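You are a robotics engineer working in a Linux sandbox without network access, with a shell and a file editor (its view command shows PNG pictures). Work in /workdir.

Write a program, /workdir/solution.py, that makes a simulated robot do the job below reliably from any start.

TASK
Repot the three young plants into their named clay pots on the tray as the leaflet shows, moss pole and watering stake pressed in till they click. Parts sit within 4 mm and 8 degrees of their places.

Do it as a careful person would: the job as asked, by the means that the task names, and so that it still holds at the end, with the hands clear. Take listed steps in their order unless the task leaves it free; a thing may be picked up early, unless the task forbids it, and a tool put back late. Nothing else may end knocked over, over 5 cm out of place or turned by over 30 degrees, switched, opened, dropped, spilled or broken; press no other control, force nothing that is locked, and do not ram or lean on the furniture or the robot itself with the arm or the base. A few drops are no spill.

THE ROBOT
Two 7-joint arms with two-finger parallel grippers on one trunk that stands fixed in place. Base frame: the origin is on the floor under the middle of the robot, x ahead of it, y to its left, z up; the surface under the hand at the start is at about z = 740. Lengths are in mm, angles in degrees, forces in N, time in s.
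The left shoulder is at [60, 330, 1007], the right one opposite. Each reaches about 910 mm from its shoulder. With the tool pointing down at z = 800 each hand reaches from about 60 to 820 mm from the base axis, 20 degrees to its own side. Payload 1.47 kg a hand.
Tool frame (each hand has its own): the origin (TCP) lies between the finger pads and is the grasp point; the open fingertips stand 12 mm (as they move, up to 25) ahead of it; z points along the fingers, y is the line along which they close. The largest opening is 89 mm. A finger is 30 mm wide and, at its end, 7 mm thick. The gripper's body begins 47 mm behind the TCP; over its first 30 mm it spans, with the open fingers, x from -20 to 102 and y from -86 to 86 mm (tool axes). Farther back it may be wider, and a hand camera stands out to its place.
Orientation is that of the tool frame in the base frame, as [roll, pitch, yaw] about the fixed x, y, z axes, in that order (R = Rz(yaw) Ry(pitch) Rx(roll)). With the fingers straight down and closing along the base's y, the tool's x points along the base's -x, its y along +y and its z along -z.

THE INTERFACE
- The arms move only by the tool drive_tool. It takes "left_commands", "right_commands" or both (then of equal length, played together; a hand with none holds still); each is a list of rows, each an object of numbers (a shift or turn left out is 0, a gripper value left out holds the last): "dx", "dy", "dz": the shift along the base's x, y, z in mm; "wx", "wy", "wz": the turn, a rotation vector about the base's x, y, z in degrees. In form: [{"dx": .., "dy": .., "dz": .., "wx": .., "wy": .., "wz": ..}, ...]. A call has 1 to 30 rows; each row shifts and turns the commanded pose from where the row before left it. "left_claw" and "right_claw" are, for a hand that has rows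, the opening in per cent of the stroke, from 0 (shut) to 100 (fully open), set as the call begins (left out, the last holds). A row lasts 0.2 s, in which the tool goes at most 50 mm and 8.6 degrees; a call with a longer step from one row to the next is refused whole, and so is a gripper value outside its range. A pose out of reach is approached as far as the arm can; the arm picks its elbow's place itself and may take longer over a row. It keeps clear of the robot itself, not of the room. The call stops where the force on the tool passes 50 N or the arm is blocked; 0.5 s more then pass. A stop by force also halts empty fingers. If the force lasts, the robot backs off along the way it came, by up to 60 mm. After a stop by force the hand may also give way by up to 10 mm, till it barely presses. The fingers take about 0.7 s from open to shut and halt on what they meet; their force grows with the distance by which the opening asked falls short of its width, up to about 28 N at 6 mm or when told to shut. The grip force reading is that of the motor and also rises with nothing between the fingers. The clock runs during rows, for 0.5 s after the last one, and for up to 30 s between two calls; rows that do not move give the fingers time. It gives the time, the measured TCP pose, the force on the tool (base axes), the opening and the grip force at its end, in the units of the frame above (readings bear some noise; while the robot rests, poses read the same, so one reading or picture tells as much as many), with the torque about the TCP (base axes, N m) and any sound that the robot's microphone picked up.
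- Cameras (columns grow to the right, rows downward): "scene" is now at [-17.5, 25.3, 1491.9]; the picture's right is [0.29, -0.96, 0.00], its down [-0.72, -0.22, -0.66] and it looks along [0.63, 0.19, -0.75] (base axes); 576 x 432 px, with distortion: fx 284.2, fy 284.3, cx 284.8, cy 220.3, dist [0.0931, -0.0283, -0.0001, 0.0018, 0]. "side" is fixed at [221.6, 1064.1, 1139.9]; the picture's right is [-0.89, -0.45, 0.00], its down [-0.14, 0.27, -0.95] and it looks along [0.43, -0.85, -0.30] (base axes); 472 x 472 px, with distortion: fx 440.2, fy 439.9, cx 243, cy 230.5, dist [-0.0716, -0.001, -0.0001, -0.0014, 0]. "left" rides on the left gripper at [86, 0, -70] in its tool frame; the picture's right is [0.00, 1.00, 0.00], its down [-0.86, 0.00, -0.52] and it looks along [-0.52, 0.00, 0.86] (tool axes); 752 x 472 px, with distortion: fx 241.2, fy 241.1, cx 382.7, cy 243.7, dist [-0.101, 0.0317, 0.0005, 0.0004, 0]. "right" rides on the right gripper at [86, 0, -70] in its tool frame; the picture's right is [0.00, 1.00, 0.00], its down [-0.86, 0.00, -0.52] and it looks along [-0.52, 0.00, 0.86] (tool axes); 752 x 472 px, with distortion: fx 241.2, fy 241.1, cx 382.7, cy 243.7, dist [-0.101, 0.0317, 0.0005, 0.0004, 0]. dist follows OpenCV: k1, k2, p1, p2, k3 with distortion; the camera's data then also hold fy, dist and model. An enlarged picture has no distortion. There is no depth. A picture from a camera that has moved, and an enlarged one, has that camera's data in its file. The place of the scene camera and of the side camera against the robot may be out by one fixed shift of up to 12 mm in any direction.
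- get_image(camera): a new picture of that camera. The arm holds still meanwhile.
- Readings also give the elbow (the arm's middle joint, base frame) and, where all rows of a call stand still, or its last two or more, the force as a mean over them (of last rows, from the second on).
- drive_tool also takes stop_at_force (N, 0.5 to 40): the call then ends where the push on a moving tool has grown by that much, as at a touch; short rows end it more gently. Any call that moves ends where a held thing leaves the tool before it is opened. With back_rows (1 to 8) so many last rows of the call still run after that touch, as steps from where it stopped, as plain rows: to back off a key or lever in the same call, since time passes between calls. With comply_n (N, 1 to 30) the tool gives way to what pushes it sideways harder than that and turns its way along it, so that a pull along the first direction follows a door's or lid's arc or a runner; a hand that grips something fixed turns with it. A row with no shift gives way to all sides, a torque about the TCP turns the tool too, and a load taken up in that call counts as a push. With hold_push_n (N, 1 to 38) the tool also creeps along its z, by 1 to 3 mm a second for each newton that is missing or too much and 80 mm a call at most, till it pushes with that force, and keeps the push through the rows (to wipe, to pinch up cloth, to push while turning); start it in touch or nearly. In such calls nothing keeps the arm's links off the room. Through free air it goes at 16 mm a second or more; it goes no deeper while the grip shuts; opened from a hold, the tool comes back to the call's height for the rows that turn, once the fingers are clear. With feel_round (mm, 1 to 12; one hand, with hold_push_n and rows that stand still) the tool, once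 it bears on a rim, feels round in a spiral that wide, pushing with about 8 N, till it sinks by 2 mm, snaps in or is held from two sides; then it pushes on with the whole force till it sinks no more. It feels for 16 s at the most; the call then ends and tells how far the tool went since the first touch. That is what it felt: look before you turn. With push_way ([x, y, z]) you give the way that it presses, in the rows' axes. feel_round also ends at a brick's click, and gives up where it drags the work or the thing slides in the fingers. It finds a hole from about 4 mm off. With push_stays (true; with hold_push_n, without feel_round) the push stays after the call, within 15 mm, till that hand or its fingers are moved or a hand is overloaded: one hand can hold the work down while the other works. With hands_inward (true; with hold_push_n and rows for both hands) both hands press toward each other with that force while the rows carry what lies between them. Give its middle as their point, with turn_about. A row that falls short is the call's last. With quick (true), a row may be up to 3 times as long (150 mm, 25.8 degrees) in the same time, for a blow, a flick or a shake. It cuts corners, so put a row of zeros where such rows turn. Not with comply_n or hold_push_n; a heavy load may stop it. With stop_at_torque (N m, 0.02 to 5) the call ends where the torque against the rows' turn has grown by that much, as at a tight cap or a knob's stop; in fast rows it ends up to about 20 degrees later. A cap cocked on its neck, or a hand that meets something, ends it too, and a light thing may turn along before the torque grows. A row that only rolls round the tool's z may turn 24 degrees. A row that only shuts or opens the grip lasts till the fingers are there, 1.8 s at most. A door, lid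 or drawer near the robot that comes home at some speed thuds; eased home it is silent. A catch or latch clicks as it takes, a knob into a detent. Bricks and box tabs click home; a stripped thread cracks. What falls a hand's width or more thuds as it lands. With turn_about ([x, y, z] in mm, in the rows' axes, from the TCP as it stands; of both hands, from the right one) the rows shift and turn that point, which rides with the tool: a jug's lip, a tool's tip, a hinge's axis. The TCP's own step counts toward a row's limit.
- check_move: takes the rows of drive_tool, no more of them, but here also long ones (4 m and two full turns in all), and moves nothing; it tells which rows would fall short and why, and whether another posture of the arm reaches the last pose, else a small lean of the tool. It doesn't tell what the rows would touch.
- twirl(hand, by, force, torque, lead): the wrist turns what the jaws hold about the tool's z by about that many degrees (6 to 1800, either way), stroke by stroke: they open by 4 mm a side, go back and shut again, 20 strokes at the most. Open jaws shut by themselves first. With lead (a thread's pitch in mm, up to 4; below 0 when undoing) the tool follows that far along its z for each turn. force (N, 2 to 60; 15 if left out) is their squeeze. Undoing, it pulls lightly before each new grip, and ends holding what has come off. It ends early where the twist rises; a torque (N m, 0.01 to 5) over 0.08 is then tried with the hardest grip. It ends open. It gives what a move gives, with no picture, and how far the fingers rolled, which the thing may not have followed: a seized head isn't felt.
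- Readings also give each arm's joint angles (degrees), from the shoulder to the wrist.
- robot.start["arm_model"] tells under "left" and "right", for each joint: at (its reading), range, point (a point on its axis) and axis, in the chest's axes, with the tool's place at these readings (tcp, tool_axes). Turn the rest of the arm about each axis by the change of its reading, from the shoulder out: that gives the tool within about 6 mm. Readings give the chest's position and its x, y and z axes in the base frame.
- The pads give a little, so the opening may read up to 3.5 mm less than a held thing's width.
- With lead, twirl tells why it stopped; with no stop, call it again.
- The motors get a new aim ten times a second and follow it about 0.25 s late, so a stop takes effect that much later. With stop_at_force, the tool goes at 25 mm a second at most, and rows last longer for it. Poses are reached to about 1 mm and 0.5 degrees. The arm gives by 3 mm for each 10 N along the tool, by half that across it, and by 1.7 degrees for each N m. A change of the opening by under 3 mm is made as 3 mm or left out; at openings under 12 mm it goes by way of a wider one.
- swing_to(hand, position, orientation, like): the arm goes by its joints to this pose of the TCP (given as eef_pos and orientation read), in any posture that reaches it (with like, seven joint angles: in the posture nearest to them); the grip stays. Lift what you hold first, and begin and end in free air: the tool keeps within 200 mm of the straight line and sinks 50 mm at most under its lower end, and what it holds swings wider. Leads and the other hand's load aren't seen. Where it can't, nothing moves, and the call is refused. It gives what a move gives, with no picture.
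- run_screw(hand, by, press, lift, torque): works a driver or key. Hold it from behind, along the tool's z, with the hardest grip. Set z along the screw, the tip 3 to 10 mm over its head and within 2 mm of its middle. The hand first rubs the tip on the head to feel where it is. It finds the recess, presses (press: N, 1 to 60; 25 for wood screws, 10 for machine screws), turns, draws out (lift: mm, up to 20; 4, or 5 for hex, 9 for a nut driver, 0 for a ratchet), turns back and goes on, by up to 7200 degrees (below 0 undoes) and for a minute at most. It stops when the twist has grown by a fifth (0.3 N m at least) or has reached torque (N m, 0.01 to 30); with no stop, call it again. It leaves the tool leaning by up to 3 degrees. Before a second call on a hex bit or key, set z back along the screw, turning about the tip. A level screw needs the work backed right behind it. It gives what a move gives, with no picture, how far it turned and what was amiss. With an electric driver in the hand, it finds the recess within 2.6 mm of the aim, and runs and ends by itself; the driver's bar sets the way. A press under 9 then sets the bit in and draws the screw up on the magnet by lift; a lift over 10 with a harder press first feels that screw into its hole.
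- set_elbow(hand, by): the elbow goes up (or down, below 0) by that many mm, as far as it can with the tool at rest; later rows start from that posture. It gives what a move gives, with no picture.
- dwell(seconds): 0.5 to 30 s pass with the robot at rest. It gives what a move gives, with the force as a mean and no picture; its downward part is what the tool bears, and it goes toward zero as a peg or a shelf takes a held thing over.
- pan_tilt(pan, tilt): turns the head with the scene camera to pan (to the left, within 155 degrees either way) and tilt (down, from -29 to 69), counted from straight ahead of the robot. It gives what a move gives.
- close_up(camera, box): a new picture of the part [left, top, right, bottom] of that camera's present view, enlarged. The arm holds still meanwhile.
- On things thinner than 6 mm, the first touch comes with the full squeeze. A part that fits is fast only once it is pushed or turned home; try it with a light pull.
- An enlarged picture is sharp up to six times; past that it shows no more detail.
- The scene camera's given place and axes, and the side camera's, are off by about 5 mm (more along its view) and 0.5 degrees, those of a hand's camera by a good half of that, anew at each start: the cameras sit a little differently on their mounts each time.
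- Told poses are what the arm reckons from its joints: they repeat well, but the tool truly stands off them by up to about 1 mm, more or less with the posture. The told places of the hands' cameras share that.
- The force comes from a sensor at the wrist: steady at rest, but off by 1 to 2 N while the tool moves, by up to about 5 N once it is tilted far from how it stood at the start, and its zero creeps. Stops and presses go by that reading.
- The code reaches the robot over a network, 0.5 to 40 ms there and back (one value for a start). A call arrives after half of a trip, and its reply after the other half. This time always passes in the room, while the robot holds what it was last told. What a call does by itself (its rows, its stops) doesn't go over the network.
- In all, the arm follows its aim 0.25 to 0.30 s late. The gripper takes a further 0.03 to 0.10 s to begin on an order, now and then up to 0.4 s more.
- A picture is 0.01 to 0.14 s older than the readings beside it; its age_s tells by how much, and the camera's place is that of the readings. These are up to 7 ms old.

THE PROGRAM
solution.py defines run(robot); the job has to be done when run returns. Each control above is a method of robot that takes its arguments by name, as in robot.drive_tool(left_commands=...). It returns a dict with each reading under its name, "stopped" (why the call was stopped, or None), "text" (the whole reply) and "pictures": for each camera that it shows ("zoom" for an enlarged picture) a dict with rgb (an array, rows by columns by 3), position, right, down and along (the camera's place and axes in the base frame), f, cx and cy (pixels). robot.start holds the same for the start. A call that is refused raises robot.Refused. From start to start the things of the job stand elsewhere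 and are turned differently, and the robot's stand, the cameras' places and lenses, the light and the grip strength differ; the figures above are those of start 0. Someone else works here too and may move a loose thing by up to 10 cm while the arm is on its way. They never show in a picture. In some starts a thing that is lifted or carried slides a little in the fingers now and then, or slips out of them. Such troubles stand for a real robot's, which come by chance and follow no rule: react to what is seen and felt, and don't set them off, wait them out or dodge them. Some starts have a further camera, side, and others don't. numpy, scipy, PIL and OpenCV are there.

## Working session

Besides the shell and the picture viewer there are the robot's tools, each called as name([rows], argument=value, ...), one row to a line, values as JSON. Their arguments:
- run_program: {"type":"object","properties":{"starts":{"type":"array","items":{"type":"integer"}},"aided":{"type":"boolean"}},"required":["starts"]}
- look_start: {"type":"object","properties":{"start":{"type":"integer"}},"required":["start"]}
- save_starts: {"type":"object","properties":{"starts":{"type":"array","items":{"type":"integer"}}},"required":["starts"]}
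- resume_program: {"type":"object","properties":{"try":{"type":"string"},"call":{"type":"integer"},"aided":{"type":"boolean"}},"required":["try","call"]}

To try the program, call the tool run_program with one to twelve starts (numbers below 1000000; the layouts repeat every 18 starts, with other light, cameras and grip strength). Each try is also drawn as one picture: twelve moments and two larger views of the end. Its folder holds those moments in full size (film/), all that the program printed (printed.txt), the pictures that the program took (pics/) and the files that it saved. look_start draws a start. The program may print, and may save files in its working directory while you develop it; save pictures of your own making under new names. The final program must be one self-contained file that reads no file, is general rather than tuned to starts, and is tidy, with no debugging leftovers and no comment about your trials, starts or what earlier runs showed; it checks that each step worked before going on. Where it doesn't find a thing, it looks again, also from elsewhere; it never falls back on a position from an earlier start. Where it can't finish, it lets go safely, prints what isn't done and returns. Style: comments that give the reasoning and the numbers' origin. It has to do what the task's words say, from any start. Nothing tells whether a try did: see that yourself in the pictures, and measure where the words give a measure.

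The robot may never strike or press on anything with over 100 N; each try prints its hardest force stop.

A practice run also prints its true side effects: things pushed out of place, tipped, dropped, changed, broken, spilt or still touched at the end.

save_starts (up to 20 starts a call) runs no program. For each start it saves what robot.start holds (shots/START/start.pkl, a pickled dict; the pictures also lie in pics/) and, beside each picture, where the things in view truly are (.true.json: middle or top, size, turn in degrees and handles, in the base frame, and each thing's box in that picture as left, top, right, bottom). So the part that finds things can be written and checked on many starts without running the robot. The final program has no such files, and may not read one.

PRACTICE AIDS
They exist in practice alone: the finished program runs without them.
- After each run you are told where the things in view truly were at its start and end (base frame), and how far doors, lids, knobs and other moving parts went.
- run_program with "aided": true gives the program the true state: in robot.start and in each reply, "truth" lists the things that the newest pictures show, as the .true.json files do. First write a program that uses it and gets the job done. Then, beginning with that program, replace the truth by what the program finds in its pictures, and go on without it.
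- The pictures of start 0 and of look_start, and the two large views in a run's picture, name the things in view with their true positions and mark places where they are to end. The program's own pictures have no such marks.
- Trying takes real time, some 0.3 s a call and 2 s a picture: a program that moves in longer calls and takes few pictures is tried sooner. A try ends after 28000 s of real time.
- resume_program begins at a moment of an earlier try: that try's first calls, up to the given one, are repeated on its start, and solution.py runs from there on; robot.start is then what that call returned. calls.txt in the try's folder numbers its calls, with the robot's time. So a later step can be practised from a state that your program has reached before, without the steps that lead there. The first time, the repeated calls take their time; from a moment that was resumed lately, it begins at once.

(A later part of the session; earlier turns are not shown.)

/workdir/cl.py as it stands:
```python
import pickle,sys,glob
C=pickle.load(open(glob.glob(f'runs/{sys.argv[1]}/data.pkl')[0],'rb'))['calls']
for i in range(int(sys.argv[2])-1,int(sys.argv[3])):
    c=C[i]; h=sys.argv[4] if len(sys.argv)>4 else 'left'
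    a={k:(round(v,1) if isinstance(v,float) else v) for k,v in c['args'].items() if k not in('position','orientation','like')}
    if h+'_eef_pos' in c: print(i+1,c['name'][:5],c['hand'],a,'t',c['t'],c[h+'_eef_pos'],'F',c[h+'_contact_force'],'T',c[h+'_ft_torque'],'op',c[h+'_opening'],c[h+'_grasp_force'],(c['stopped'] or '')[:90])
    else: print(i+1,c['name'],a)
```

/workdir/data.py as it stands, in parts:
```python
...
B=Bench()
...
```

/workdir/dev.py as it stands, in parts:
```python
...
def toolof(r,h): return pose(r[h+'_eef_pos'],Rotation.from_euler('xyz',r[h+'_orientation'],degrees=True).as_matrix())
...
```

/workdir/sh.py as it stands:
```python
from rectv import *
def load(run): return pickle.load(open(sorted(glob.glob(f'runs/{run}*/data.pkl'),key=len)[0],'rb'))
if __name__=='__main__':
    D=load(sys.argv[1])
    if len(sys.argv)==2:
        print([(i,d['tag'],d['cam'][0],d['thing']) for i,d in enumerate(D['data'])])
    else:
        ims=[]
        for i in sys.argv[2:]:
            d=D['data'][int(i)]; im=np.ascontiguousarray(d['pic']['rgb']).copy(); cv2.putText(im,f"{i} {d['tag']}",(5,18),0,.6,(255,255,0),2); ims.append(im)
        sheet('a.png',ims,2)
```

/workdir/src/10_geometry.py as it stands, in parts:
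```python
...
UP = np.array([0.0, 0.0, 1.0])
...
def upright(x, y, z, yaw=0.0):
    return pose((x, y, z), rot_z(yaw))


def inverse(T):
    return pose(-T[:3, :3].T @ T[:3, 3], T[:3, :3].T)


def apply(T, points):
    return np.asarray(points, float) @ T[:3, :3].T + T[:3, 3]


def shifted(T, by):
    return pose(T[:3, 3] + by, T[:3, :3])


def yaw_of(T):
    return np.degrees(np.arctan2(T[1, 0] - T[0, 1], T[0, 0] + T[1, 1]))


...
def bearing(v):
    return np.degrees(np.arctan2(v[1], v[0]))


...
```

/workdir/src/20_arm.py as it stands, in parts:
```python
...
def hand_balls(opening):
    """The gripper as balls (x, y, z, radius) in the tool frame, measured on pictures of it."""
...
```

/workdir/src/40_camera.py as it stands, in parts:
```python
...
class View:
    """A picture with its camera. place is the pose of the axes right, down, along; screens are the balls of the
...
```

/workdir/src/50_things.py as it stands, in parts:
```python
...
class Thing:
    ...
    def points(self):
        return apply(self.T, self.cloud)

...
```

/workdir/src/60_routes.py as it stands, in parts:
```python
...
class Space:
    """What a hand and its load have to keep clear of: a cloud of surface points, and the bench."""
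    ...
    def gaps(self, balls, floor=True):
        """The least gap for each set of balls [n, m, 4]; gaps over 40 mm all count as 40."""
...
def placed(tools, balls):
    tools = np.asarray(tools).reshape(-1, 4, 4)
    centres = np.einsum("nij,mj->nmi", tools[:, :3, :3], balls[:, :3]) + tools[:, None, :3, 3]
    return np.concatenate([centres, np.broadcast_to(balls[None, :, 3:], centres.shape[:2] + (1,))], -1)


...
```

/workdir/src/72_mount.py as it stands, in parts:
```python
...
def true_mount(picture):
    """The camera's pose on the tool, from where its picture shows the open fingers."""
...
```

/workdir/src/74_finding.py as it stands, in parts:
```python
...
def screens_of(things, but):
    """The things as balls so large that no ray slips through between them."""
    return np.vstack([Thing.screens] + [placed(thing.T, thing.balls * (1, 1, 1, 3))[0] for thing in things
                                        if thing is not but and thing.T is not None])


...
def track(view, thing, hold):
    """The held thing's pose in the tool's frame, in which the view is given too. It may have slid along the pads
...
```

```bash
cd /workdir && cat data.py | cut -c1-240; cat src/45_fit.py | sed -n 1,200p
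```

```text
from sh import *
import functools
NAMES=['tray','pack','block','terracotta w','cream w','slate w','disc','disc','disc','monstera','money','ear','pole','stake']
def tpose(t):
    y=t['yaw']; n=t['name']
    if 'tray' in n: y=wrap(y+90,180)-90
    if 'pack' in n or 'block' in n: y=wrap(y+90,180)
    T=upright(*t['centre'][:2],t['foot_top_z'][0],y)
    return T@pose((0,9.2,0)) if 'young' in n else T
def draw(v,T,o,im=None,col=(255,0,255)):
    im=v.rgb.copy() if im is None else im
    for u,w in v.pixels(apply(T,o[:,:3])):
        if abs(u)<5000 and abs(w)<5000: cv2.circle(im,(int(u*16),int(w*16)),14,col,-1,cv2.LINE_AA,4)
    return im
def crop(v,im,pts,size=360,pad=12):
    p=v.pixels(pts); p=p[abs(p).max(1)<3000]; c=(p.min(0)+p.max(0))/2; r=np.ptp(p,axis=0).max()/2+pad
    return cv2.warpAffine(im,np.array([[size/2/r,0,size/2-c[0]*size/2/r],[0,size/2/r,size/2-c[1]*size/2/r]]),(size,size),flags=cv2.INTER_CUBIC),lambda q:(v.pixels(q)-c)*size/2/r+size/2
def overlay(v,T,o,size=360,gain=1.,txt=''):
    im,f=crop(v,np.clip(v.rgb*gain,0,255).astype('u1'),apply(T,o[:,:3]),size)
    for u,w in f(apply(T,o[:,:3])):
        if abs(u)<5000 and abs(w)<5000: cv2.circle(im,(int(u*16),int(w*16)),18,(255,0,255),-1,cv2.LINE_AA,4)
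    cv2.putText(im,txt,(3,14),0,.45,(255,255,0)); return im
@functools.lru_cache(1)
def run_data(run):
    D=load(run); d=D['data']
    D['mount']={h:true_mount(D['start']['pictures'][h]) for h in('left','right')}
    last={}
    for x in [dict(truth=D['start']['truth'])]+d:
        x['true']=true={}; x['tilt']={}
        for t in x['truth']:
            ks=[k for k,n in enumerate(NAMES) if n in t['name'] and 'cedar' not in t['name']]
            if ks==[6,7,8]:
                if 'belief' not in x or x['belief'][6] is None: ks=[k for k in ks if k not in true]
                else: ks=[min(ks,key=lambda k:norm(x['belief'][k][:2,3]-t['centre'][:2]))]
            if ks: true[ks[0]]=tpose(t); x['tilt'][ks[0]]=t['tilt']
        last.update(true); x['all']=dict(last)
        if 'pic' in x:
            h=x['cam']
            if h=='scene': x['view']=View(x['pic'])
            else:
                x['tool']=tool=toolof(x['state'],h); x['view']=View(x['pic'],tool@D['mount'][h],placed(tool,hand_balls(round(x['state'][h+'_opening'])))[0])
            x['view'].rgb=np.ascontiguousarray(x['pic']['rgb']); x['view'].tone=x['view'].tone if LIGHTMEM is None else None
    return D
LIGHTMEM=None
RUNS=['023_start0','023_start1','023_start3','023_start5']
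B=Bench()
def occl(x,k):
    bs=[placed(T,B.things[j].balls*(1,1,1,3))[0] for j,T in x['all'].items() if j!=k and not(j==0 and k in(3,4,5))]
    t=B.things[k]
    if isinstance(t,Plant): bs.append(placed(x['all'][k],as_balls(np.vstack([t.leaves,lathe([(6,72),(6,t.top)],t.stub)]),5,7))[0])
    if k==1: bs.append(placed(x['all'][k],as_balls(np.vstack([lathe([(30,14),(42,68)],(115*i,0)) for i in(-1,0,1)]),6))[0])
    return np.vstack(bs)
def sights(ks,far=420,runs=RUNS,tags=('top','entry','out','over','socket','above','near','lifted')):
    for r in runs:
        for i,x in enumerate(run_data(r)['data']):
            if x['cam']=='scene' or x['tag'] not in tags: continue
            held=[l[0] for l in x['load'] if l[0] is not None]
            for k in ks:
                if k in x['true'] and k not in held and x['tilt'][k]==0 and norm(x['true'][k][:3,3]+50*UP-x['view'].eye)<far: yield r,i,x,k
def setup(x):
    for j,t in enumerate(B.things): t.T=x['all'].get(j)
def survey_data(run):
    D=run_data(run); d=D['data']; D['over']=[x['view'] for x in d if x['tag']=='over'][:3]
    D['true']=[x for x in d if x['tag']=='over'][:3][-1]['all']; return D
SURV=['024_start%d'%n for n in range(18,27)]


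# ---------------------------------------------------------------- fitting known outlines to pictures
# An outline is an array of rows: a point, the direction of the edge, the outward direction across it, and the
# kind of contrast: weights on (inside - outside) of the log red, green and blue; with ANY, every change counts.

LIGHT, WARM, GREEN, TEAL, ANY = np.array([(1 / 3, 1 / 3, 1 / 3), (1, 0, -1), (-0.5, 1, -0.5), (-1, 0.6, 0.4), (0, 0, 0)])
NO_EDGES = np.zeros((0, 12))


def circle_edge(radius, z, kind, count=48, centre=(0, 0)):
    outward = ring(1.0, 0.0, count)
    return np.c_[ring(radius, z, count, centre), np.cross(UP, outward), outward, np.tile(kind, (count, 1))]


def line_edge(start, end, across, kind, count=12):
    start, end = np.array(start, float), np.array(end, float)
    return np.c_[np.linspace(start, end, count), np.tile(np.r_[unit(end - start), across, kind], (count, 1))]


def box_edges(length, width, z, kind, corner=4.0, spacing=8.0):
    sides = [(np.array(d), a, b) for d, a, b in (((1, 0, 0), length, width), ((-1, 0, 0), length, width),
                                                 ((0, 1, 0), width, length), ((0, -1, 0), width, length))]
    return np.vstack([line_edge(*(d * a / 2 + way * (b / 2 - corner) * np.cross(UP, d) + z * UP for way in (1, -1)), d, kind,
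                                int(b / spacing)) for d, a, b in sides])


def flank_edges(eye, foot, top, kind, count=12, centre=(0, 0)):
    """The two sides of an upright cone, (radius, z) at its foot and top, as seen from eye."""
    (r0, z0), (r1, z1) = foot, top
    middle = np.array([*centre, 0.0])
    cosine = (r0 + (r1 - r0) * (eye[2] - z0) / (z1 - z0)) / max(norm((eye - middle)[:2]), 1e-6)
    if abs(cosine) > 0.9:
        return NO_EDGES
    sides = [heading(bearing(eye - middle) + way * np.degrees(np.arccos(cosine))) for way in (1, -1)]
    return np.vstack([line_edge(middle + r0 * d + z0 * UP, middle + r1 * d + z1 * UP, d, kind, count) for d in sides])


def facing(eye, edges, flare=0.0):
    """Which edges have their wall turned to the eye. The wall widens upward by flare (mm a mm)."""
    return np.sum((eye - edges[:, :3]) * (edges[:, 6:9] - flare * UP), 1) > 0


def contrast(change, kind):
    return np.where(np.any(kind, axis=-1), np.sum(change * kind, -1), np.linalg.norm(change, axis=-1) / np.sqrt(3))


def edge_normals(view, T, outline):
    """The outline's pixels, and there the edge's direction and its outward normal."""
    points = apply(T, outline[:, :3])
    pixels = view.pixels(points)
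    tangent, across = (view.pixels(points + 0.3 * outline[:, k:k + 3] @ T[:3, :3].T) - pixels for k in (3, 6))
    normal = unit(tangent)[:, ::-1] * (1, -1)
    return pixels, unit(tangent), normal * np.where(np.sum(normal * across, 1) < 0, -1, 1)[:, None]


def find_edges(view, T, outline, reach):
    """The nearest clear edge within reach pixels of each point of the outline: (pixel, normal, found)."""
    pixels, tangent, normal = edge_normals(view, T, outline)
    steps = np.arange(-reach - 2.0, reach + 2.1)
    along = pixels[:, None] + steps[None, :, None] * normal[:, None]
    colour = sum(view.colours(along + k * tangent[:, None]) for k in (-1.5, 0, 1.5)) / 3
    strength = contrast(colour[:, :-2] - colour[:, 2:], outline[:, None, 9:])
    before, here, after = strength[:, :-2], strength[:, 1:-1], strength[:, 2:]
    # 0.03 is about three times the grain; past 0.3 a stronger edge is no likelier to be the right one.
    peak = (here >= before) & (here > after) & (here > 0.03)
    merit = np.where(peak, np.sqrt(np.clip(here, 0, 0.3)) * np.exp(-(steps[2:-2] / reach) ** 2), 0)
    best = np.arange(len(merit)), merit.argmax(1)
    a, b, c = before[best], here[best], after[best]
    offset = steps[2:-2][best[1]] + np.clip(0.5 * (a - c) / np.minimum(a - 2 * b + c, -1e-9), -0.5, 0.5)
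    return pixels + offset[:, None] * normal, normal, merit.max(1) > 0


def match(sights, T):
    """From 0 to 1, how much of the outlines has a clear edge of the right kind under it."""
    marks = []
    for view, outline in sights:
        pixels, _, normal = edge_normals(view, T, outline)
        gap = np.clip(1.2 / view.scale(T[:3, 3]), 1.5, 3.0)
        change = view.colours(pixels - gap * normal) - view.colours(pixels + gap * normal)
        marks.append(np.clip((contrast(change, outline[:, 9:]) - 0.04) / 0.1, 0, 1))
    return float(np.concatenate(marks).mean())


def nudged(T, change, pivot):
    """T shifted by change[:3] and turned by change[3:] (degrees, base axes) about the point pivot."""
    turn = Rotation.from_rotvec(np.radians(change[3:])).as_matrix()
    return pose(pivot + change[:3] + turn @ (T[:3, 3] - pivot), turn @ T[:3, :3])


def fit_outline(sights, T, spread, reaches, pivot=None):
    """Moves T till each (view, outline) of sights lies on its picture's edges. spread is how far each of the six
    freedoms may be off (mm, degrees about pivot); reaches are the search widths in mm, round by round.
    Gives the pose and the share of the outline that met an edge."""
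    sights = [(view, outline) for view, outline in sights if len(outline)]
    pivot = T[:3, 3] if pivot is None else pivot
    spread, change = np.maximum(np.array(spread, float), 1e-3), np.zeros(6)
    for reach in reaches:
        now, matches = nudged(T, change, pivot), []
        for view, outline in sights:
            size = view.scale(apply(now, outline[:, :3].mean(0)))
            target, normal, found = find_edges(view, now, outline, int(np.clip(np.ceil(reach / size), 2, 60)))
            matches.append((view, outline[found, :3], target[found], normal[found], size))
        if sum(len(match[1]) for match in matches) < 12:
            return T, 0.0

        def misses(trial):
            """In pixels, but no finer than the half millimetre to which the outlines are known."""
            at = nudged(T, trial, pivot)
            return np.concatenate([np.sum((view.pixels(apply(at, points)) - target) * normal, 1) * size / max(size, 0.5)
                                   for view, points, target, normal, size in matches])

        for softness in reach * np.array([1.2, 0.6, 0.3]):
            miss = misses(change)
            slope = np.stack([(misses(change + 0.02 * step) - miss) / 0.02 for step in np.eye(6)], 1)
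            weight = 0.25 / (1 + (miss / max(softness, 1.2)) ** 2) ** 2
            change = change - np.linalg.solve(slope.T @ (slope * weight[:, None]) + np.diag(spread ** -2.0),
                                              slope.T @ (weight * miss) + change / spread ** 2)
    T = nudged(T, change, pivot)
    return T, match(sights, T)


def search(sights, T, span, step, turns=(0.0,), count=1):
    """Tries the outlines at every shift of T within span (x, y) and every one of the turns, on the pictures laid flat
    at the edges' heights. Gives the count best poses: starts for a fit that are free of false edges nearby."""
    half, gap = np.ceil(np.asarray(span) * np.ones(2) / step).astype(int), max(0.9 * step, 1.5)
    scores = np.zeros((len(turns), *(2 * half + 1)), np.float32)
    axes = np.array([rot_z(yaw_of(T) + turn)[:2].T for turn in turns]) / step
    for view, outline in sights:
        levels, members = np.unique(np.c_[(outline[:, 2] / step).round(), outline[:, 9:]], axis=0, return_inverse=True)
        for k, (z, *kind) in enumerate(levels):
            edges = outline[members.ravel() == k]
            cells = np.round(np.stack([(edges[:, :3] + way * gap * edges[:, 6:9]) @ axes for way in (-1, 1)], 2)).astype(int)
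            low, high = cells.min((0, 1, 2)), cells.max((0, 1, 2))
            grid = np.stack(np.meshgrid(*map(np.arange, low - half, high + half + 1), [z], indexing="ij"), -1)[:, :, 0]
            plan = view.colours(view.pixels(step * grid + T[:3, 3])) @ np.float32(kind if any(kind) else LIGHT)
            for score, pairs in zip(scores, cells - low):
                for pair in pairs:
                    change = np.subtract(*(plan[i:i + score.shape[0], j:j + score.shape[1]] for i, j in pair))
                    score += np.clip(change if any(kind) else np.abs(change), -0.15, 0.25)
    best = scores.max(0)
    peaks = np.argwhere(best == ndimage.maximum_filter(best, int(30 / step) | 1))
    peaks = peaks[np.argsort(-best[tuple(peaks.T)])[:count]]
    return [upright(*T[:2, 3] + step * (peak - half), T[2, 3], yaw_of(T) + turns[scores[(slice(None), *peak)].argmax()]) for peak in peaks]
```

```bash
cd /workdir && cat > t52.py <<'E'
import pickle,glob,numpy as np,collections
R=collections.defaultdict(list)
for f in sorted(glob.glob('runs/02[5-9]_*/data.pkl')):
    D=pickle.load(open(f,'rb')); C=D['calls']
    th={d['call']:d['thing'] for d in D['data']}
    for i,c in enumerate(C):
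        if c['name']=='drive_tool' and c['args'].get('stop_at_force')==14:
            h={'l':'left','r':'right'}[c['hand'][0]]; t=th[max(k for k in th if k<=i)]
            o=[C[j][h+'_opening'] for j in range(i-1,i+4) if h+'_opening' in C[j]]
            F=C[i][h+'_contact_force'][2]-C[i-1][h+'_contact_force'][2]
            R['pot' if t<6 else 'disc' if t<9 else t].append('%.1f%+.1f%+.1f/%.1f'%(o[0],o[1]-o[0],o[2]-o[0] if len(o)>2 else 0,F))
    del D
for k,v in R.items(): print(k,' '.join(v))
E
python3 t52.py | cut -c1-900
```

```text
pot 10.9+0.0+0.0/-3.1 10.9+0.0+0.0/-3.3 11.2-0.3-0.3/-3.3 10.9+0.0+0.0/-3.7 10.9+0.0+0.0/-3.1 10.9+0.0+0.0/-3.3 11.2-0.3-0.3/-3.5 11.2+0.0+0.0/-3.8 11.3-0.5-0.5/-3.8 11.3+0.0+0.0/-3.6 10.8+0.0+0.0/-3.8 10.8+0.0+0.0/-3.5 10.8+0.0+0.0/-3.1 10.8+0.0+0.0/-3.3 11.2-0.4-0.4/-4.2 11.2-0.4-0.4/-3.7 11.2+0.0+0.0/-3.1 10.9+0.0+0.0/-3.0 10.9+0.0+0.0/-3.2 11.2+0.0+0.0/-3.3 10.8+0.0+0.0/-2.8 11.2-0.4-0.4/-3.3 11.6+0.0+0.0/-3.0 10.9+0.0+0.0/-3.3 11.3+0.0+0.0/-3.0 11.3-0.4-0.4/-3.0 11.2-0.4-0.4/-3.7 11.2+0.0+0.0/-3.6 11.2-0.4-0.4/-3.8
disc 12.2+0.0+0.0/-0.4 12.2+0.0+0.0/0.0 12.2+0.0+0.0/0.3 12.2+0.0+0.0/-0.8 12.2+0.0+0.0/-0.6 12.2+0.0+0.0/-0.3 12.0+0.0+0.0/-0.5 12.0+0.0+0.0/-0.2 12.0+0.0+0.0/-0.8 12.0+0.0+0.0/0.0 12.0+0.0+0.0/-2.4 12.0+0.0+0.0/-1.4 12.1+0.0+0.0/-0.3 12.1+0.0+0.0/-0.7 12.1+0.0+0.0/-0.3 12.1+0.0+0.0/0.0 12.2+0.0+0.0/-0.3 12.2+0.0+0.0/-0.8 12.2+0.0+0.0/-0.1 12.0+0.0+0.0/-0.4 12.0+0.0+0.0/-1.1 12.0+0.0+0.0/0.1 12.1+0.0+0.0/-0.3 12.1+0.0+0.0/-0.4 12.1+0.0+0.0/-0.9 12.1+0.0+0.0/-0.1 12.1+0.0+0.0/0.0 12.1+0.0+0.0/-0.3 12.1+0.0+0.0/-0.4
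11 19.5+0.0+0.0/-2.2 19.5+0.0+0.0/-2.2 19.7+0.0+0.0/-1.8 24.4+0.0+0.0/-2.1 19.6+0.0+0.0/-2.1 19.6+0.0+0.0/-1.8 19.5+2.3+0.3/-2.0 19.5+0.0+0.0/-1.7 24.4+0.0+0.0/-2.1 19.6+0.0+0.0/-1.8 25.0+0.0+0.0/-2.3 19.5+0.0+0.0/-1.9 19.6+0.0+0.0/-2.6
10 18.9+0.0+0.0/-2.1 17.9+0.0+0.0/-2.1 18.9+0.0+0.0/-1.9 17.9+0.0+0.0/-1.7 18.7+0.0+0.0/-2.1 18.0+0.0+0.0/-2.0 18.8+0.0+0.0/-2.1 18.0+0.0+0.0/-2.3 18.7+0.0+0.0/-2.3 18.0+0.0+0.0/-3.1 18.0+0.0+0.0/-2.4 18.9+0.0+0.0/-2.0 17.9+0.0+0.0/-2.1 18.8+0.0+0.0/-1.8 18.0-15.2-15.2/-1.5 18.7+0.0+0.0/-2.4 18.7+0.0+0.0/-1.9 18.0+0.0+0.0/-1.9 18.0+0.0+0.0/-2.3
9 32.6+0.0+0.0/-2.1 33.6+0.0+0.0/-2.0 33.6+0.0+0.0/-2.1 33.6+0.0+0.0/-2.2 32.6+0.0+0.0/-2.2 24.3+0.0+0.0/-1.7 32.9+0.0+0.0/-2.2 32.9+1.2+1.2/-2.5 32.4+0.0+0.0/-1.9 32.9+0.0+0.0/-2.3 28.8+0.0+0.0/-1.9 16.8+0.0+0.0/-2.3 32.0+0.0+0.0/-1.4 29.3+0.0+0.0/-1.6 31.9+0.0+0.0/-2.0 28.8+0.0+0.0/-2.2 24.4+0.0+0.0/-2.5 32.6+0.0+0.0/-2.0 32.6+0.0+0.0/-1.9 24.3+0.0+0.0/-2.4 32.0+0.0+0.0/-2.1 16.8+0.0+0.0/-1.5 32.4-0.4-0.4/-2.0 29.3+0.0+0.0/-4.2 32.8+0.0+0.0/-1.9 24.4+0.0+0.0/-1.8
12 25.0+0.0+0.0/-0.5 24.5+0.0+0.0/-2.8 24.8+0.0+0.0/-0.9 24.8+0.0+0.0/-0.7 24.8+0.0-0.4/-0.7 24.9+0.0+0.0/-0.3 24.4+0.0+0.0/-0.6 24.9+0.0+0.0/-0.5 25.0+0.0+0.0/-1.1 25.0+0.0+0.0/-0.6 24.9+0.0+0.0/-0.3
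13 27.5+0.0+0.0/-0.4 27.5+0.0+0.0/-0.7 27.2+0.0+0.0/-2.6 27.5+0.0+0.0/-2.2 27.6+0.0+0.0/-0.6 27.5+0.0+0.0/-0.8 27.7+0.0+0.0/-0.9 27.5+0.0+0.0/-0.6
```

```bash
cd /workdir && cat > t53.py <<'E'
from data import *
import collections
R=collections.defaultdict(list)
for run in sys.argv[1:]:
    D=load(run); mount={h:true_mount(D['start']['pictures'][h]) for h in('left','right')}; last=None
    for i,x in enumerate(D['data']):
        if x['tag']!='near': last=None; continue
        if last==x['thing']: continue
        last=x['thing']; h=x['cam']; k,hold,gape=x['load'][h=='right']
        if k is None: continue
        for t,T in zip(B.things,x['belief']): t.T=T
        tool=toolof(x['state'],h); balls=hand_balls(round(x['state'][h+'_opening']))
        v=View(x['pic'],mount[h],np.vstack([balls,placed(inverse(tool),screens_of(B.things,B.things[k]))[0]]))
        f=track(v,B.things[k],hold)
        R['pot' if k<6 else 'disc' if k<9 else k].append('%.2f/%d'%(f.match,f.count)+('(%s p%d)'%(run[2:],i) if f.match<.5 else ''))
for k,v in R.items(): print(k,' '.join(sorted(v)))
E
python3 t53.py 027_start1 027_start6 027_start14 027_start28 028_start1 028_start6 028_start28 028_start29 | cut -c1-900
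```

```text
pot 0.76/134 0.77/127 0.77/134 0.78/132 0.79/132 0.79/133 0.79/133 0.81/131 0.82/133 0.89/133 0.92/131 0.92/133 0.92/133 0.92/134 0.93/133 0.93/134 0.94/132 0.95/131 0.95/132 0.95/133 0.95/133 0.95/133 0.96/131 0.99/131
disc 0.76/34 0.76/34 0.78/35 0.82/36 0.83/38 0.88/36 0.90/37 0.90/38 0.91/37 0.92/37 0.93/38 0.94/38 0.96/36 0.97/35 0.97/36 0.97/36 0.97/36 0.97/36 0.97/36 0.98/36 0.99/36 1.00/35 1.00/36 1.00/36 1.00/36 1.00/38
11 0.32/218(8_start1 p40) 0.70/187 0.73/164 0.74/166 0.74/189 0.76/188 0.78/227 0.79/162 0.79/218 0.80/227 0.81/221 0.82/222
10 0.45/120(7_start1 p45) 0.45/127(8_start6 p54) 0.49/163(7_start28 p53) 0.50/122 0.51/122 0.52/124 0.52/128 0.53/166 0.54/126 0.55/126 0.57/115 0.57/125 0.57/126 0.58/138 0.58/211 0.64/188
9 0.44/249(7_start14 p58) 0.51/177 0.52/172 0.52/178 0.62/171 0.63/72 0.63/73 0.65/130 0.65/131 0.67/237 0.68/131 0.68/236 0.69/122 0.69/131 0.69/201 0.70/245 0.70/246 0.71/246 0.74/87 0.76/203 0.76/88 0.78/115
12 0.87/124 0.88/131 0.90/122 0.92/116 0.92/120 0.93/125 0.93/131 0.95/121 0.96/131 0.96/131 0.96/132
13 0.88/85 0.94/94 0.94/94 0.94/94 0.94/94 0.95/94 0.97/94 0.97/94
```

```bash
cd /workdir && for s in 6 29; do echo == $s; grep -n -E "^(===|###|!!!|END)|HEARD|STOP |skew|feel (8.0 free|18|22|26)" runs/028_start$s/log.txt | sed 's/np.float64//g' | cut -c1-170; done
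```

```text
== 6
1:=== survey c0 t0
2:   c13 t22 open [3, 4, 5, 6, 7, 8, 11, 10, 9, 12, 13] skew [(96.5), (96.5), (-13.5)] ['err [0 2 0] y0', 'err [0 4 0] y0', 'err [0 2 0] y0'] [[708, 136], [567, -173], [5
3:=== labels c19 t40 [-9, -85, 45] [81, 5, -45] unread 0
35:=== labels c98 t183 [-2, 1, 1] [-2, 1, 1] unread 0
39:!!! TROUBLE the drain disc for the terracotta pot is not where it was c104 t198
40:=== survey c106 t202
41:   c117 t217 open [6, 7, 8, 11, 10, 9, 12, 13] skew [(96.5), (96.5), (-13.5)] ['err [0 2 0] y0', 'err [0 4 0] y0', 'err [0 2 0] y0'] [[709, 135], [567, -173], [556, -3
150:   HEARD ['heard: snap'] 340
151:    feel 18.0 stop short [ 0.4 -1.3 24.6] F [0.  0.9 0.5] c340
162:   HEARD ['heard: snap'] 359
163:    feel 18.0 stop short [ 0.6  0.5 25. ] F [-0.1 -0.1  0.4] c359
165:=== survey c362 t709
166:   c373 t727 open [] skew [(0.1), (0.9), (-1.1)] ['err [0 1 0] y-1', 'err [1 1 0] y1', 'err [0 1 0] y-1'] [[709, 135], [567, -173], [556, -33], [710, 271], [709, 136]
167:######## EXPERIMENT
168:### straighten monstera 9.1 err [0 1 0] y8
172:    feel 8.0 free short [-0.4  0.1 -0.1] F [-0.9 -0.9 -0.5] c382
173:### after 0.0
174:### straighten money tree -7.1 err [1 1 0] y-7
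176:   STOP 387 stopped in row 7 (left hand): the force on the tool passed its limit at 54 N (the readings are from after the stop); the commanded pose is now the mea
177:!!! TROUBLE the left arm was stopped: stopped in row 7 (left hand): the force on the tool passed its limit at 54 N (the readings are from after the stop); the command
178:### straighten elephant ear -10.1 err [0 1 0] y-10
180:!!! TROUBLE the left arm fell short c388 t774
181:=== survey c388 t774
182:   c399 t791 open [] skew [(-8.0), (-10.6), (-1.1)] ['err [0 1 0] y0', 'err [5 0 0] y2', 'err [0 1 0] y-1'] [[709, 135], [567, -173], [556, -33], [710, 271], [709, 13
183:### straighten monstera -8.0 err [0 1 0] y0
187:    feel 8.0 free short [0.2 0.6 0.9] F [-1.1 -1.2 -0.5] c408
188:### after 0.0
189:### straighten money tree -10.6 err [5 0 0] y2
193:!!! TROUBLE the money tree is not where it was c417 t841
194:=== survey c419 t845
195:   c430 t864 open [] skew [(-0.3), (-10.9), (-1.0)] ['err [-2  0  0] y-1', 'err [3 1 0] y2', 'err [0 1 0] y-1'] [[709, 135], [567, -173], [556, -33], [710, 271], [709
196:### straighten money tree -10.9 err [3 1 0] y2
200:    feel 8.0 free short [-0.2  0.5 -0.2] F [-1.7  1.3 -1. ] c441
201:### after 0.4
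202:=== survey c443 t902
203:   c454 t919 open [] skew [(-0.1), (0.0), (-1.0)] ['err [-2  0  0] y0', 'err [0 0 0] y2', 'err [0 1 0] y-1'] [[709, 135], [567, -173], [556, -33], [710, 271], [709, 1
204:END c455 t936 cpu 160
== 29
1:=== survey c0 t0
2:   c13 t21 open [3, 4, 5, 6, 7, 8, 11, 10, 9, 12, 13] skew [(88.3), (88.3), (-21.7)] ['err [-2  3  0] y0', 'err [-3  5  0] y0', 'err [-2  3  0] y0'] [[728, 74], [675, -
3:=== labels c19 t37 [-86, -4, 13] [7, 89, -74] unread 0
28:=== labels c79 t151 [1, -1, -4] [0, -1, -4] unread 0
124:   HEARD ['heard: snap'] 293
125:    feel 18.0 stop short [ 0.4  0.4 24.6] F [1.8 1.4 2.1] c293
136:   HEARD ['heard: snap'] 317
137:    feel 18.0 stop short [ 0.6 -0.3 24.6] F [3.2 1.7 0. ] c317
139:=== survey c322 t637
140:   c333 t655 open [] skew [(-0.9), (-1.0), (-0.0)] ['err [-2  0  0] y-2', 'err [ 1 -1  0] y-1', 'err [-1  0  0] y-1'] [[732, 74], [675, -212], [540, -96], [738, 209],
141:######## EXPERIMENT
142:### straighten monstera 8.1 err [-2  0  0] y7
146:    feel 8.0 free short [-0.4 -0.5  0. ] F [0.9 1.9 0.5] c341
147:### after 0.0
148:### straighten money tree -9.0 err [ 1 -1  0] y-9
150:   STOP 347 stopped in row 7 (left hand): the force on the tool passed its limit at 56 N (the readings are from after the stop); the commanded pose is now the mea
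151:!!! TROUBLE the left arm was stopped: stopped in row 7 (left hand): the force on the tool passed its limit at 56 N (the readings are from after the stop); the command
152:### straighten elephant ear -9.0 err [-1  0  0] y-10
156:    feel 8.0 free short [-0.7 -0.2  0.2] F [ 0.3 -0.6  0.4] c360
157:### after 0.0
158:=== survey c362 t726
159:   c375 t748 open [] skew [(-8.8), (-3.0), (8.5)] ['err [-1  0  0] y-2', 'err [ 0 -1  0] y-1', 'err [-1 -1  0] y-1'] [[732, 74], [675, -212], [540, -96], [738, 209], 
160:### straighten monstera -8.8 err [-1  0  0] y-2
164:    feel 8.0 free short [-0.3 -0.7 -0.1] F [1.2 1.2 0.6] c384
165:### after 0.0
166:### straighten elephant ear 8.5 err [-1 -1  0] y-1
170:    feel 8.0 free short [ 0.3 -0.6  0. ] F [0.4 1.2 0.6] c394
171:### after 0.0
172:=== survey c396 t805
173:   c407 t822 open [] skew [(-0.5), (-2.7), (0.6)] ['err [0 1 0] y-2', 'err [ 0 -1  0] y-1', 'err [0 1 0] y0'] [[732, 74], [675, -212], [540, -96], [738, 209], [731, 7
174:END c408 t838 cpu 157
```

```bash
cd /workdir && python3 cl.py 028_start6 384 390 | cut -c1-330; sed -n 174,180p runs/028_start6/log.txt | cut -c1-400; python3 cl.py 028_start29 345 349 | cut -c1-330; cat src/20_arm.py
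```

```text
384 drive ['l'] {'stop_at_force': 8.0} t 761.9 [682.7, 248.2, 1057.2] F [-0.7, -0.8, -0.9] T [0.11, -0.13, 0.06] op 39.6 0.1 
385 drive ['l'] {} t 764.5 [682.6, 248.5, 1130.3] F [-1.0, -0.7, -0.9] T [0.09, -0.16, 0.03] op 39.6 0.1 
386 swing [] {'hand': 'left'} t 770.0 [642.4, 104.9, 1129.8] F [-1.8, -1.2, -0.5] T [0.05, -0.02, 0.06] op 39.6 0.0 
387 drive ['l'] {'left_claw': 43.9} t 771.8 [648.6, 96.0, 990.7] F [-1.6, -3.5, -0.4] T [0.05, 0.02, 0.26] op 39.6 0.3 stopped in row 7 (left hand): the force on the tool passed its limit at 54 N (the readings
388 drive ['l'] {} t 774.8 [647.5, 100.8, 1117.2] F [-1.9, -1.5, -0.7] T [0.06, -0.04, 0.1] op 39.6 0.0 
389 drive ['l'] {} t 775.8 [647.4, 100.9, 1129.9] F [-1.9, -1.5, -0.7] T [0.06, -0.04, 0.09] op 39.6 0.0 
390 swing [] {'hand': 'left'} t 779.4 [500.1, 449.9, 1150.2] F [-0.5, 0.0, -0.7] T [-0.01, -0.07, 0.01] op 39.6 0.0 
### straighten money tree -7.1 err [1 1 0] y-7
--- money tree left az 119 tilt 85 t final c384 t761
   STOP 387 stopped in row 7 (left hand): the force on the tool passed its limit at 54 N (the readings are from after the stop); the commanded pose is now the mea
!!! TROUBLE the left arm was stopped: stopped in row 7 (left hand): the force on the tool passed its limit at 54 N (the readings are from after the stop); the commanded pose is now the measured one c387 t771
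### straighten elephant ear -10.1 err [0 1 0] y-10
--- watering stake right az -45 tilt 30  final c387 t771
!!! TROUBLE the left arm fell short c388 t774
345 swing [] {'hand': 'left'} t 694.4 [667.3, 138.9, 1069.8] F [1.4, 0.8, -1.1] T [0.01, 0.0, 0.01] op 39.8 0.1 
346 swing [] {'hand': 'left'} t 695.8 [661.7, 42.3, 1129.9] F [1.9, 0.9, -1.6] T [0.08, -0.19, -0.03] op 39.4 0.1 
347 drive ['l'] {'left_claw': 43.9} t 697.7 [667.5, 37.6, 982.8] F [0.9, 0.9, 0.4] T [0.19, -0.29, -0.04] op 39.8 0.0 stopped in row 7 (left hand): the force on the tool passed its limit at 56 N (the readings
348 drive ['l'] {} t 700.6 [666.3, 37.8, 1125.8] F [1.7, 0.8, -1.6] T [0.09, -0.21, -0.01] op 39.8 0.0 
349 swing [] {'hand': 'left'} t 704.8 [337.1, 763.7, 1112.6] F [0.2, -0.1, -0.4] T [0.06, 0.04, 0.03] op 39.8 0.0 


# ---------------------------------------------------------------- arm kinematics

class Kinematics:
    """Closed-form inverse kinematics from robot.start["arm_model"]. With all readings at zero the
    arm stands straight up, its joints alternately along z and y, so five lengths describe it."""

    def __init__(self, model, chest):
        turn, shift = np.eye(3), np.zeros(3)
        points, axes = [], []
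        for point, axis, reading in zip(np.array(model["point"]), unit(np.array(model["axis"])), model["at"]):
            points.append(turn @ point + shift)
            axes.append(turn @ axis)
            back = rot(axis, -reading)
            shift, turn = shift + turn @ (point - back @ point), turn @ back
        tcp = turn @ model["tcp"] + shift
        self.sign = np.round(np.sum(axes, axis=1))
        self.shoulder = points[0] + chest
        self.upper, self.fore, self.hand = ((b - a) * (1, 0, 1) for a, b in
                                            ((points[0], points[3]), (points[3], points[5]), (points[5], tcp)))
        self.flange = np.round(turn @ np.array(model["tool_axes"]).T)
        self.limits = np.array(model["range"], float)
        self.stretch = norm(self.upper) + norm(self.fore)

    def room(self, wrists):
        """How far the wrist is from the nearer of the two columns."""
        return np.hypot(wrists[..., 0] - self.shoulder[0], np.abs(wrists[..., 1]) - abs(self.shoulder[1]))

    def allows(self, wrists, room=240.0):
        """Within about 200 mm of a column the robot dodges by swinging its elbow, which may bring it down on the bench."""
        return (np.linalg.norm(wrists - self.shoulder, axis=-1) < self.stretch - 2.5) & (self.room(wrists) > room)

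    def margin(self, q):
        """How many degrees the joints are from their nearest stop."""
        return np.minimum(q - self.limits[:, 0], self.limits[:, 1] - q).min(-1)

    def solve(self, tools, step=4.0):
        """All postures for n tool poses, with the last joint sampled every step degrees.
        Gives joint angles, elbows, wrists and forearm axes [n, m, .] and a cost [n, m], inf if unusable."""
        tools = np.asarray(tools).reshape(-1, 4, 4)
        last = np.radians(np.arange(-168.0, 168.1, step))
        c, s = np.cos(last)[None, :, None], np.sin(last)[None, :, None]
        plain = tools[:, :3, :3] @ self.flange.T
        x7, y7, z6 = (plain[:, None, :, k] for k in range(3))
        x6, y6 = c * x7 - s * y7, s * x7 + c * y7
        wrist = tools[:, None, :3, 3] - self.hand[0] * x6 - self.hand[2] * z6
        span = np.linalg.norm(wrist - self.shoulder, axis=-1)
        line = (wrist - self.shoulder) / span[..., None]
        a, b = norm(self.upper), norm(self.fore)
        bend = np.arccos(np.clip((span ** 2 - a * a - b * b) / (2 * a * b), -1, 1))
        upper_angle, fore_angle = (np.arctan2(v[0], v[2]) for v in (self.upper, self.fore))
        q4 = bend + upper_angle - fore_angle
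        # Angles in the plane of the arm, from the upper arm's axis: the line to the wrist, then the forearm's axis.
        line_angle = upper_angle + np.arctan2(b * np.sin(bend), a + b * np.cos(bend))
        cone = q4 - line_angle
        # The forearm's axis lies on a cone round that line and has to be square to joint 6: two swivels do that.
        along = np.sum(y6 * line, axis=-1)
        e1 = unit(y6 - along[..., None] * line)
        e2 = np.cross(line, e1)
        swivel = -along / np.maximum(np.tan(cone) * np.sqrt(np.maximum(1 - along ** 2, 0)), 1e-9)
        usable = (np.abs(swivel) <= 1) & self.allows(wrist) & (cone < np.pi / 2)
        swivel = np.clip(swivel, -1, 1)[..., None]
        results = []
        for branch in (1, -1):
            inward = swivel * e1 + branch * np.sqrt(1 - swivel ** 2) * e2
            y3 = np.cross(line, inward)
            cl, sl = np.cos(line_angle)[..., None], np.sin(line_angle)[..., None]
            z3, x3 = cl * line - sl * inward, sl * line + cl * inward
            z5 = np.cos(cone)[..., None] * line + np.sin(cone)[..., None] * inward
            x5, x4 = np.cross(y6, z5), np.cross(y3, z5)
            q5 = np.arctan2(np.sum(x5 * y3, -1), np.sum(x5 * x4, -1))
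            q6 = np.arctan2(np.sum(z6 * x5, -1), np.sum(z6 * z5, -1))
            for lean in (1, -1):
                q1 = np.arctan2(lean * z3[..., 1], lean * z3[..., 0])
                q2 = lean * np.arccos(np.clip(z3[..., 2], -1, 1))
                q3 = np.arctan2(lean * y3[..., 2], -lean * x3[..., 2])
                q = np.degrees(np.stack([q1, q2, q3, q4, q5, q6, last + 0 * q1], -1)) * self.sign
                elbow = self.shoulder + self.upper[0] * x3 + self.upper[2] * z3
                margin = self.margin(q)
                # Elbow up (its plane near upright), joints off their stops, and some reach in hand.
                level = unit(np.cross(UP, line))
                swung = np.degrees(np.arccos(np.clip(np.sum(y3 * level, -1), -1, 1)))
                spare = self.stretch - span
                cost = ((swung / 40) ** 2 + (np.maximum(35 - margin, 0) / 15) ** 2
                        + (np.maximum(45 - spare, 0) / 22) ** 2 + (np.maximum(340 - self.room(wrist), 0) / 50) ** 2
                        + (q[..., 0] / 200) ** 2)
                good = usable & (margin > 8) & (spare > 4) & (swung < 85)
                results.append((q, elbow, wrist, z5, np.where(good, cost, np.inf)))
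        return [np.concatenate(part, axis=1) for part in zip(*results)]

    def best(self, tools, step=4.0):
        """For each tool pose the most comfortable posture with the wrist bent down, and with it bent up (rows can't
        get from one to the other): angles, elbow, wrist, forearm axis and cost, each [n, 2, .]."""
        parts = self.solve(tools, step)
        costs = np.where(parts[0][:, None, :, 5] * np.array([[1], [-1]]) > 0, parts[-1][:, None], np.inf)
        return [part[np.arange(len(costs))[:, None], costs.argmin(-1)] for part in parts[:-1]] + [costs.min(-1)]

    def postures(self, tool):
        """Those of the two postures for a pose that exist, the better first."""
        q, *_, cost = (part[0] for part in self.best(tool))
        return [q[k] for k in np.argsort(cost) if np.isfinite(cost[k])]

    def chain(self, q):
        """Tool pose, and a point on each joint's axis and its direction, for the joint angles q."""
        turn, axes = np.eye(3), []
        for k, angle in enumerate(np.radians(q) * self.sign):
            c, s = np.cos(angle), np.sin(angle)
            axes.append(turn[:, 1 if k % 2 else 2])
            turn = turn @ (np.array([[c, 0, s], [0, 1, 0], [-s, 0, c]]) if k % 2 else
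                           np.array([[c, -s, 0], [s, c, 0], [0, 0, 1]]))
            if k == 2:
                elbow = self.shoulder + turn @ self.upper
            elif k == 3:
                wrist = elbow + turn @ self.fore
            elif k == 5:
                tcp = wrist + turn @ self.hand
        points = np.array([self.shoulder] * 3 + [elbow, wrist, wrist, tcp])
        return pose(tcp, turn @ self.flange), points, np.array(axes)

    def follow(self, q, tools):
        """Leads the arm from the angles q through closely spaced poses by least joint motion, keeping off the
        stops, as the robot does. Gives angles, elbows, wrists and forearm axes, or None if it can't follow."""
        q, trail = np.array(q, float), []
        for target in tools:
            before = q
            for _ in range(8):
                T, points, axes = self.chain(q)
                skew = target[:3, :3] @ T[:3, :3].T
                error = np.r_[(target[:3, 3] - T[:3, 3]) / 300, (skew - skew.T)[(2, 0, 1), (1, 2, 0)] / 2]
                if norm(error) < 0.002:
                    break
                lever = (T[:3, 3] - points) / 300
                swept = axes[:, (1, 2, 0)] * lever[:, (2, 0, 1)] - axes[:, (2, 0, 1)] * lever[:, (1, 2, 0)]
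                slope = np.c_[swept, axes].T * self.sign
                solver = slope.T @ np.linalg.inv(slope @ slope.T + 1e-4 * np.eye(6))
                away = 0.15 * (np.maximum(self.limits[:, 0] + 20 - q, 0) - np.maximum(q + 20 - self.limits[:, 1], 0))
                q = q + np.degrees(solver @ error) + away - solver @ (slope @ away)
            else:
                return None
            if np.abs(q - before).max() > 30 or self.margin(q) < -1:
                return None
            trail.append((q, points[3], points[4], axes[4]))
        return [np.array(part) for part in zip(*trail)]


# ---------------------------------------------------------------- the hand's shape

def tip_reach(opening):
    """How far the fingertips stand ahead of the TCP: the linkage swings them from 24.5 (shut) to 12 (open)."""
    return 24.5 - 12.5 * (max(opening - 12.0, 0.0) / 76.8) ** 2


@lru_cache(maxsize=None)
def hand_balls(opening):
    """The gripper as balls (x, y, z, radius) in the tool frame, measured on pictures of it."""
    half, tip = opening / 2, tip_reach(opening)

    def block(xs, ys, zs, radius):
        return [(x, y, z, radius) for x in xs for y in ys for z in zs]

    def rod(start, end, radius, count):
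        return [(*point, radius) for point in np.linspace(start, end, count)]

    share = np.clip((opening - 10) / 79, 0, 1)
    knuckle, corner = (half + 12, tip - 47), (51.5 + 28.5 * share ** 0.8, -45.5 - 25.5 * share)
    bend = (half + 27, tip - 63)
    side = (block(np.linspace(-11.5, 11.5, 5), [half + 3.5], tip - np.linspace(3.5, 38, 7), 3.5)
            + block((-4, 4), [half + 10], tip - np.linspace(14, 38, 5), 4)
            + [ball for x in (-7, 7) for ball in rod((x, *knuckle), (x, 10 + 0.55 * half, -50), 8, 4)]
            + rod((0, *knuckle), (0, *bend), 7.5, 3) + rod((0, *bend), (0, *corner), 7, 4)
            + rod((0, *corner), (0, 48, corner[1] - 14), 7, 4)
            + block((-14, 15), (0, 14, 28, 41), [-57], 10) + block([0], (0, 14, 27), [-73], 26)
            + block((-16, 17), [39], (-75, -95, -115), 13) + block([0], (0, 21), [-103], 32)
            + block([0], (0, 14), [-135], 38) + block((-47, -38), [8], (-95, -113), 13)
            + block((83, 99), [7], (-78, -90), 12) + rod((40, 0, -124), (80, 0, -96), 8, 5)
            + rod((0, 0, -165), (0, 0, -250), 42, 4) + [(0, 46, -171, 12)])
    side = np.array(side)
    return np.vstack([side, side[side[:, 1] > 0] * (1, -1, 1, 1)])


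def arm_balls(tools, elbows, wrists, forearms):
    """Wrist and forearm as balls [n, m, 4]. The forearm leaves the wrist along its axis, then bends to the elbow."""
    neck = tools[:, :3, 3] - 235 * tools[:, :3, 2]
    bend = wrists - 150 * forearms
    parts = [(a + share * (b - a), radius) for a, b, radius, shares in
             ((neck, wrists, 52, (0.5, 1)), (wrists, bend, 55, (0.33, 0.67, 1)), (bend, elbows, 62, (0.25, 0.5, 0.75, 1)))
             for share in shares]
    return np.stack([np.c_[centre, np.full(len(centre), radius)] for centre, radius in parts], 1)
```

```bash
cd /workdir && cat > t54.py <<'E'
from data import *
D=load('028_start6'); C=D['calls']
x=[x for x in D['data'] if x['call']<386][-1]
for t,T in zip(B.things,x['belief']): t.T=T
p=B.plants[1]; print(p.T[:3,3],yaw_of(p.T))
a,b=toolof(C[385],'left'),toolof(C[386],'left'); print(a,b,sep='\n')
tr=[t for t in x['truth'] if 'money' in t['name']]; print(tr)
for dy in (0,-8):
  p.T=p.T@upright(0,0,0,dy)
  print('turn',dy)
  for th in B.things:
    sp=Space([th.points()],0)
    g=[sp.gaps(placed(shifted(b,(z-b[2,3])*UP),hand_balls(39)))[0] for z in range(1000,860,-10)]
    if min(g)<25: print(th.name,np.round(g))
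print(apply(inverse(p.T),b[:3,3]), bearing(b[:3,2])-yaw_of(p.T))
E
python3 t54.py | cut -c1-300
```

```text
[710.09 137.73 757.  ] -89.38553025122744
[[   0.08    0.38    0.92  642.4 ]
 [   0.04   -0.92    0.38  104.9 ]
 [   1.      0.     -0.09 1129.8 ]
 [   0.      0.      0.      1.  ]]
[[  0.01   0.38   0.92 648.6 ]
 [  0.04  -0.92   0.38  96.  ]
 [  1.     0.04  -0.03 990.7 ]
 [  0.     0.     0.     1.  ]]
[{'name': 'young money tree', 'centre': [700.0, 137.0, 865.0], 'size': [104.0, 102.0, 217.0], 'yaw': -90.0, 'tilt': 0, 'foot_top_z': [757.0, 974.0]}]
turn 0
cream pot [40. 40. 40. 40. 40. 40. 40. 40. 40. 40. 39. 29. 19.  9.]
money tree [17.  9.  2.  2.  2.  3.  3.  3.  8. 17. 26. 33. 37. 28.]
turn -8
cream pot [40. 40. 40. 40. 40. 40. 40. 40. 40. 40. 39. 29. 19.  9.]
money tree [19. 10.  1. -1. -1. -0. -1. -2.  6. 15. 25. 35. 37. 28.]
[ 49.29 -55.61 233.7 ] 119.95703326047543
```

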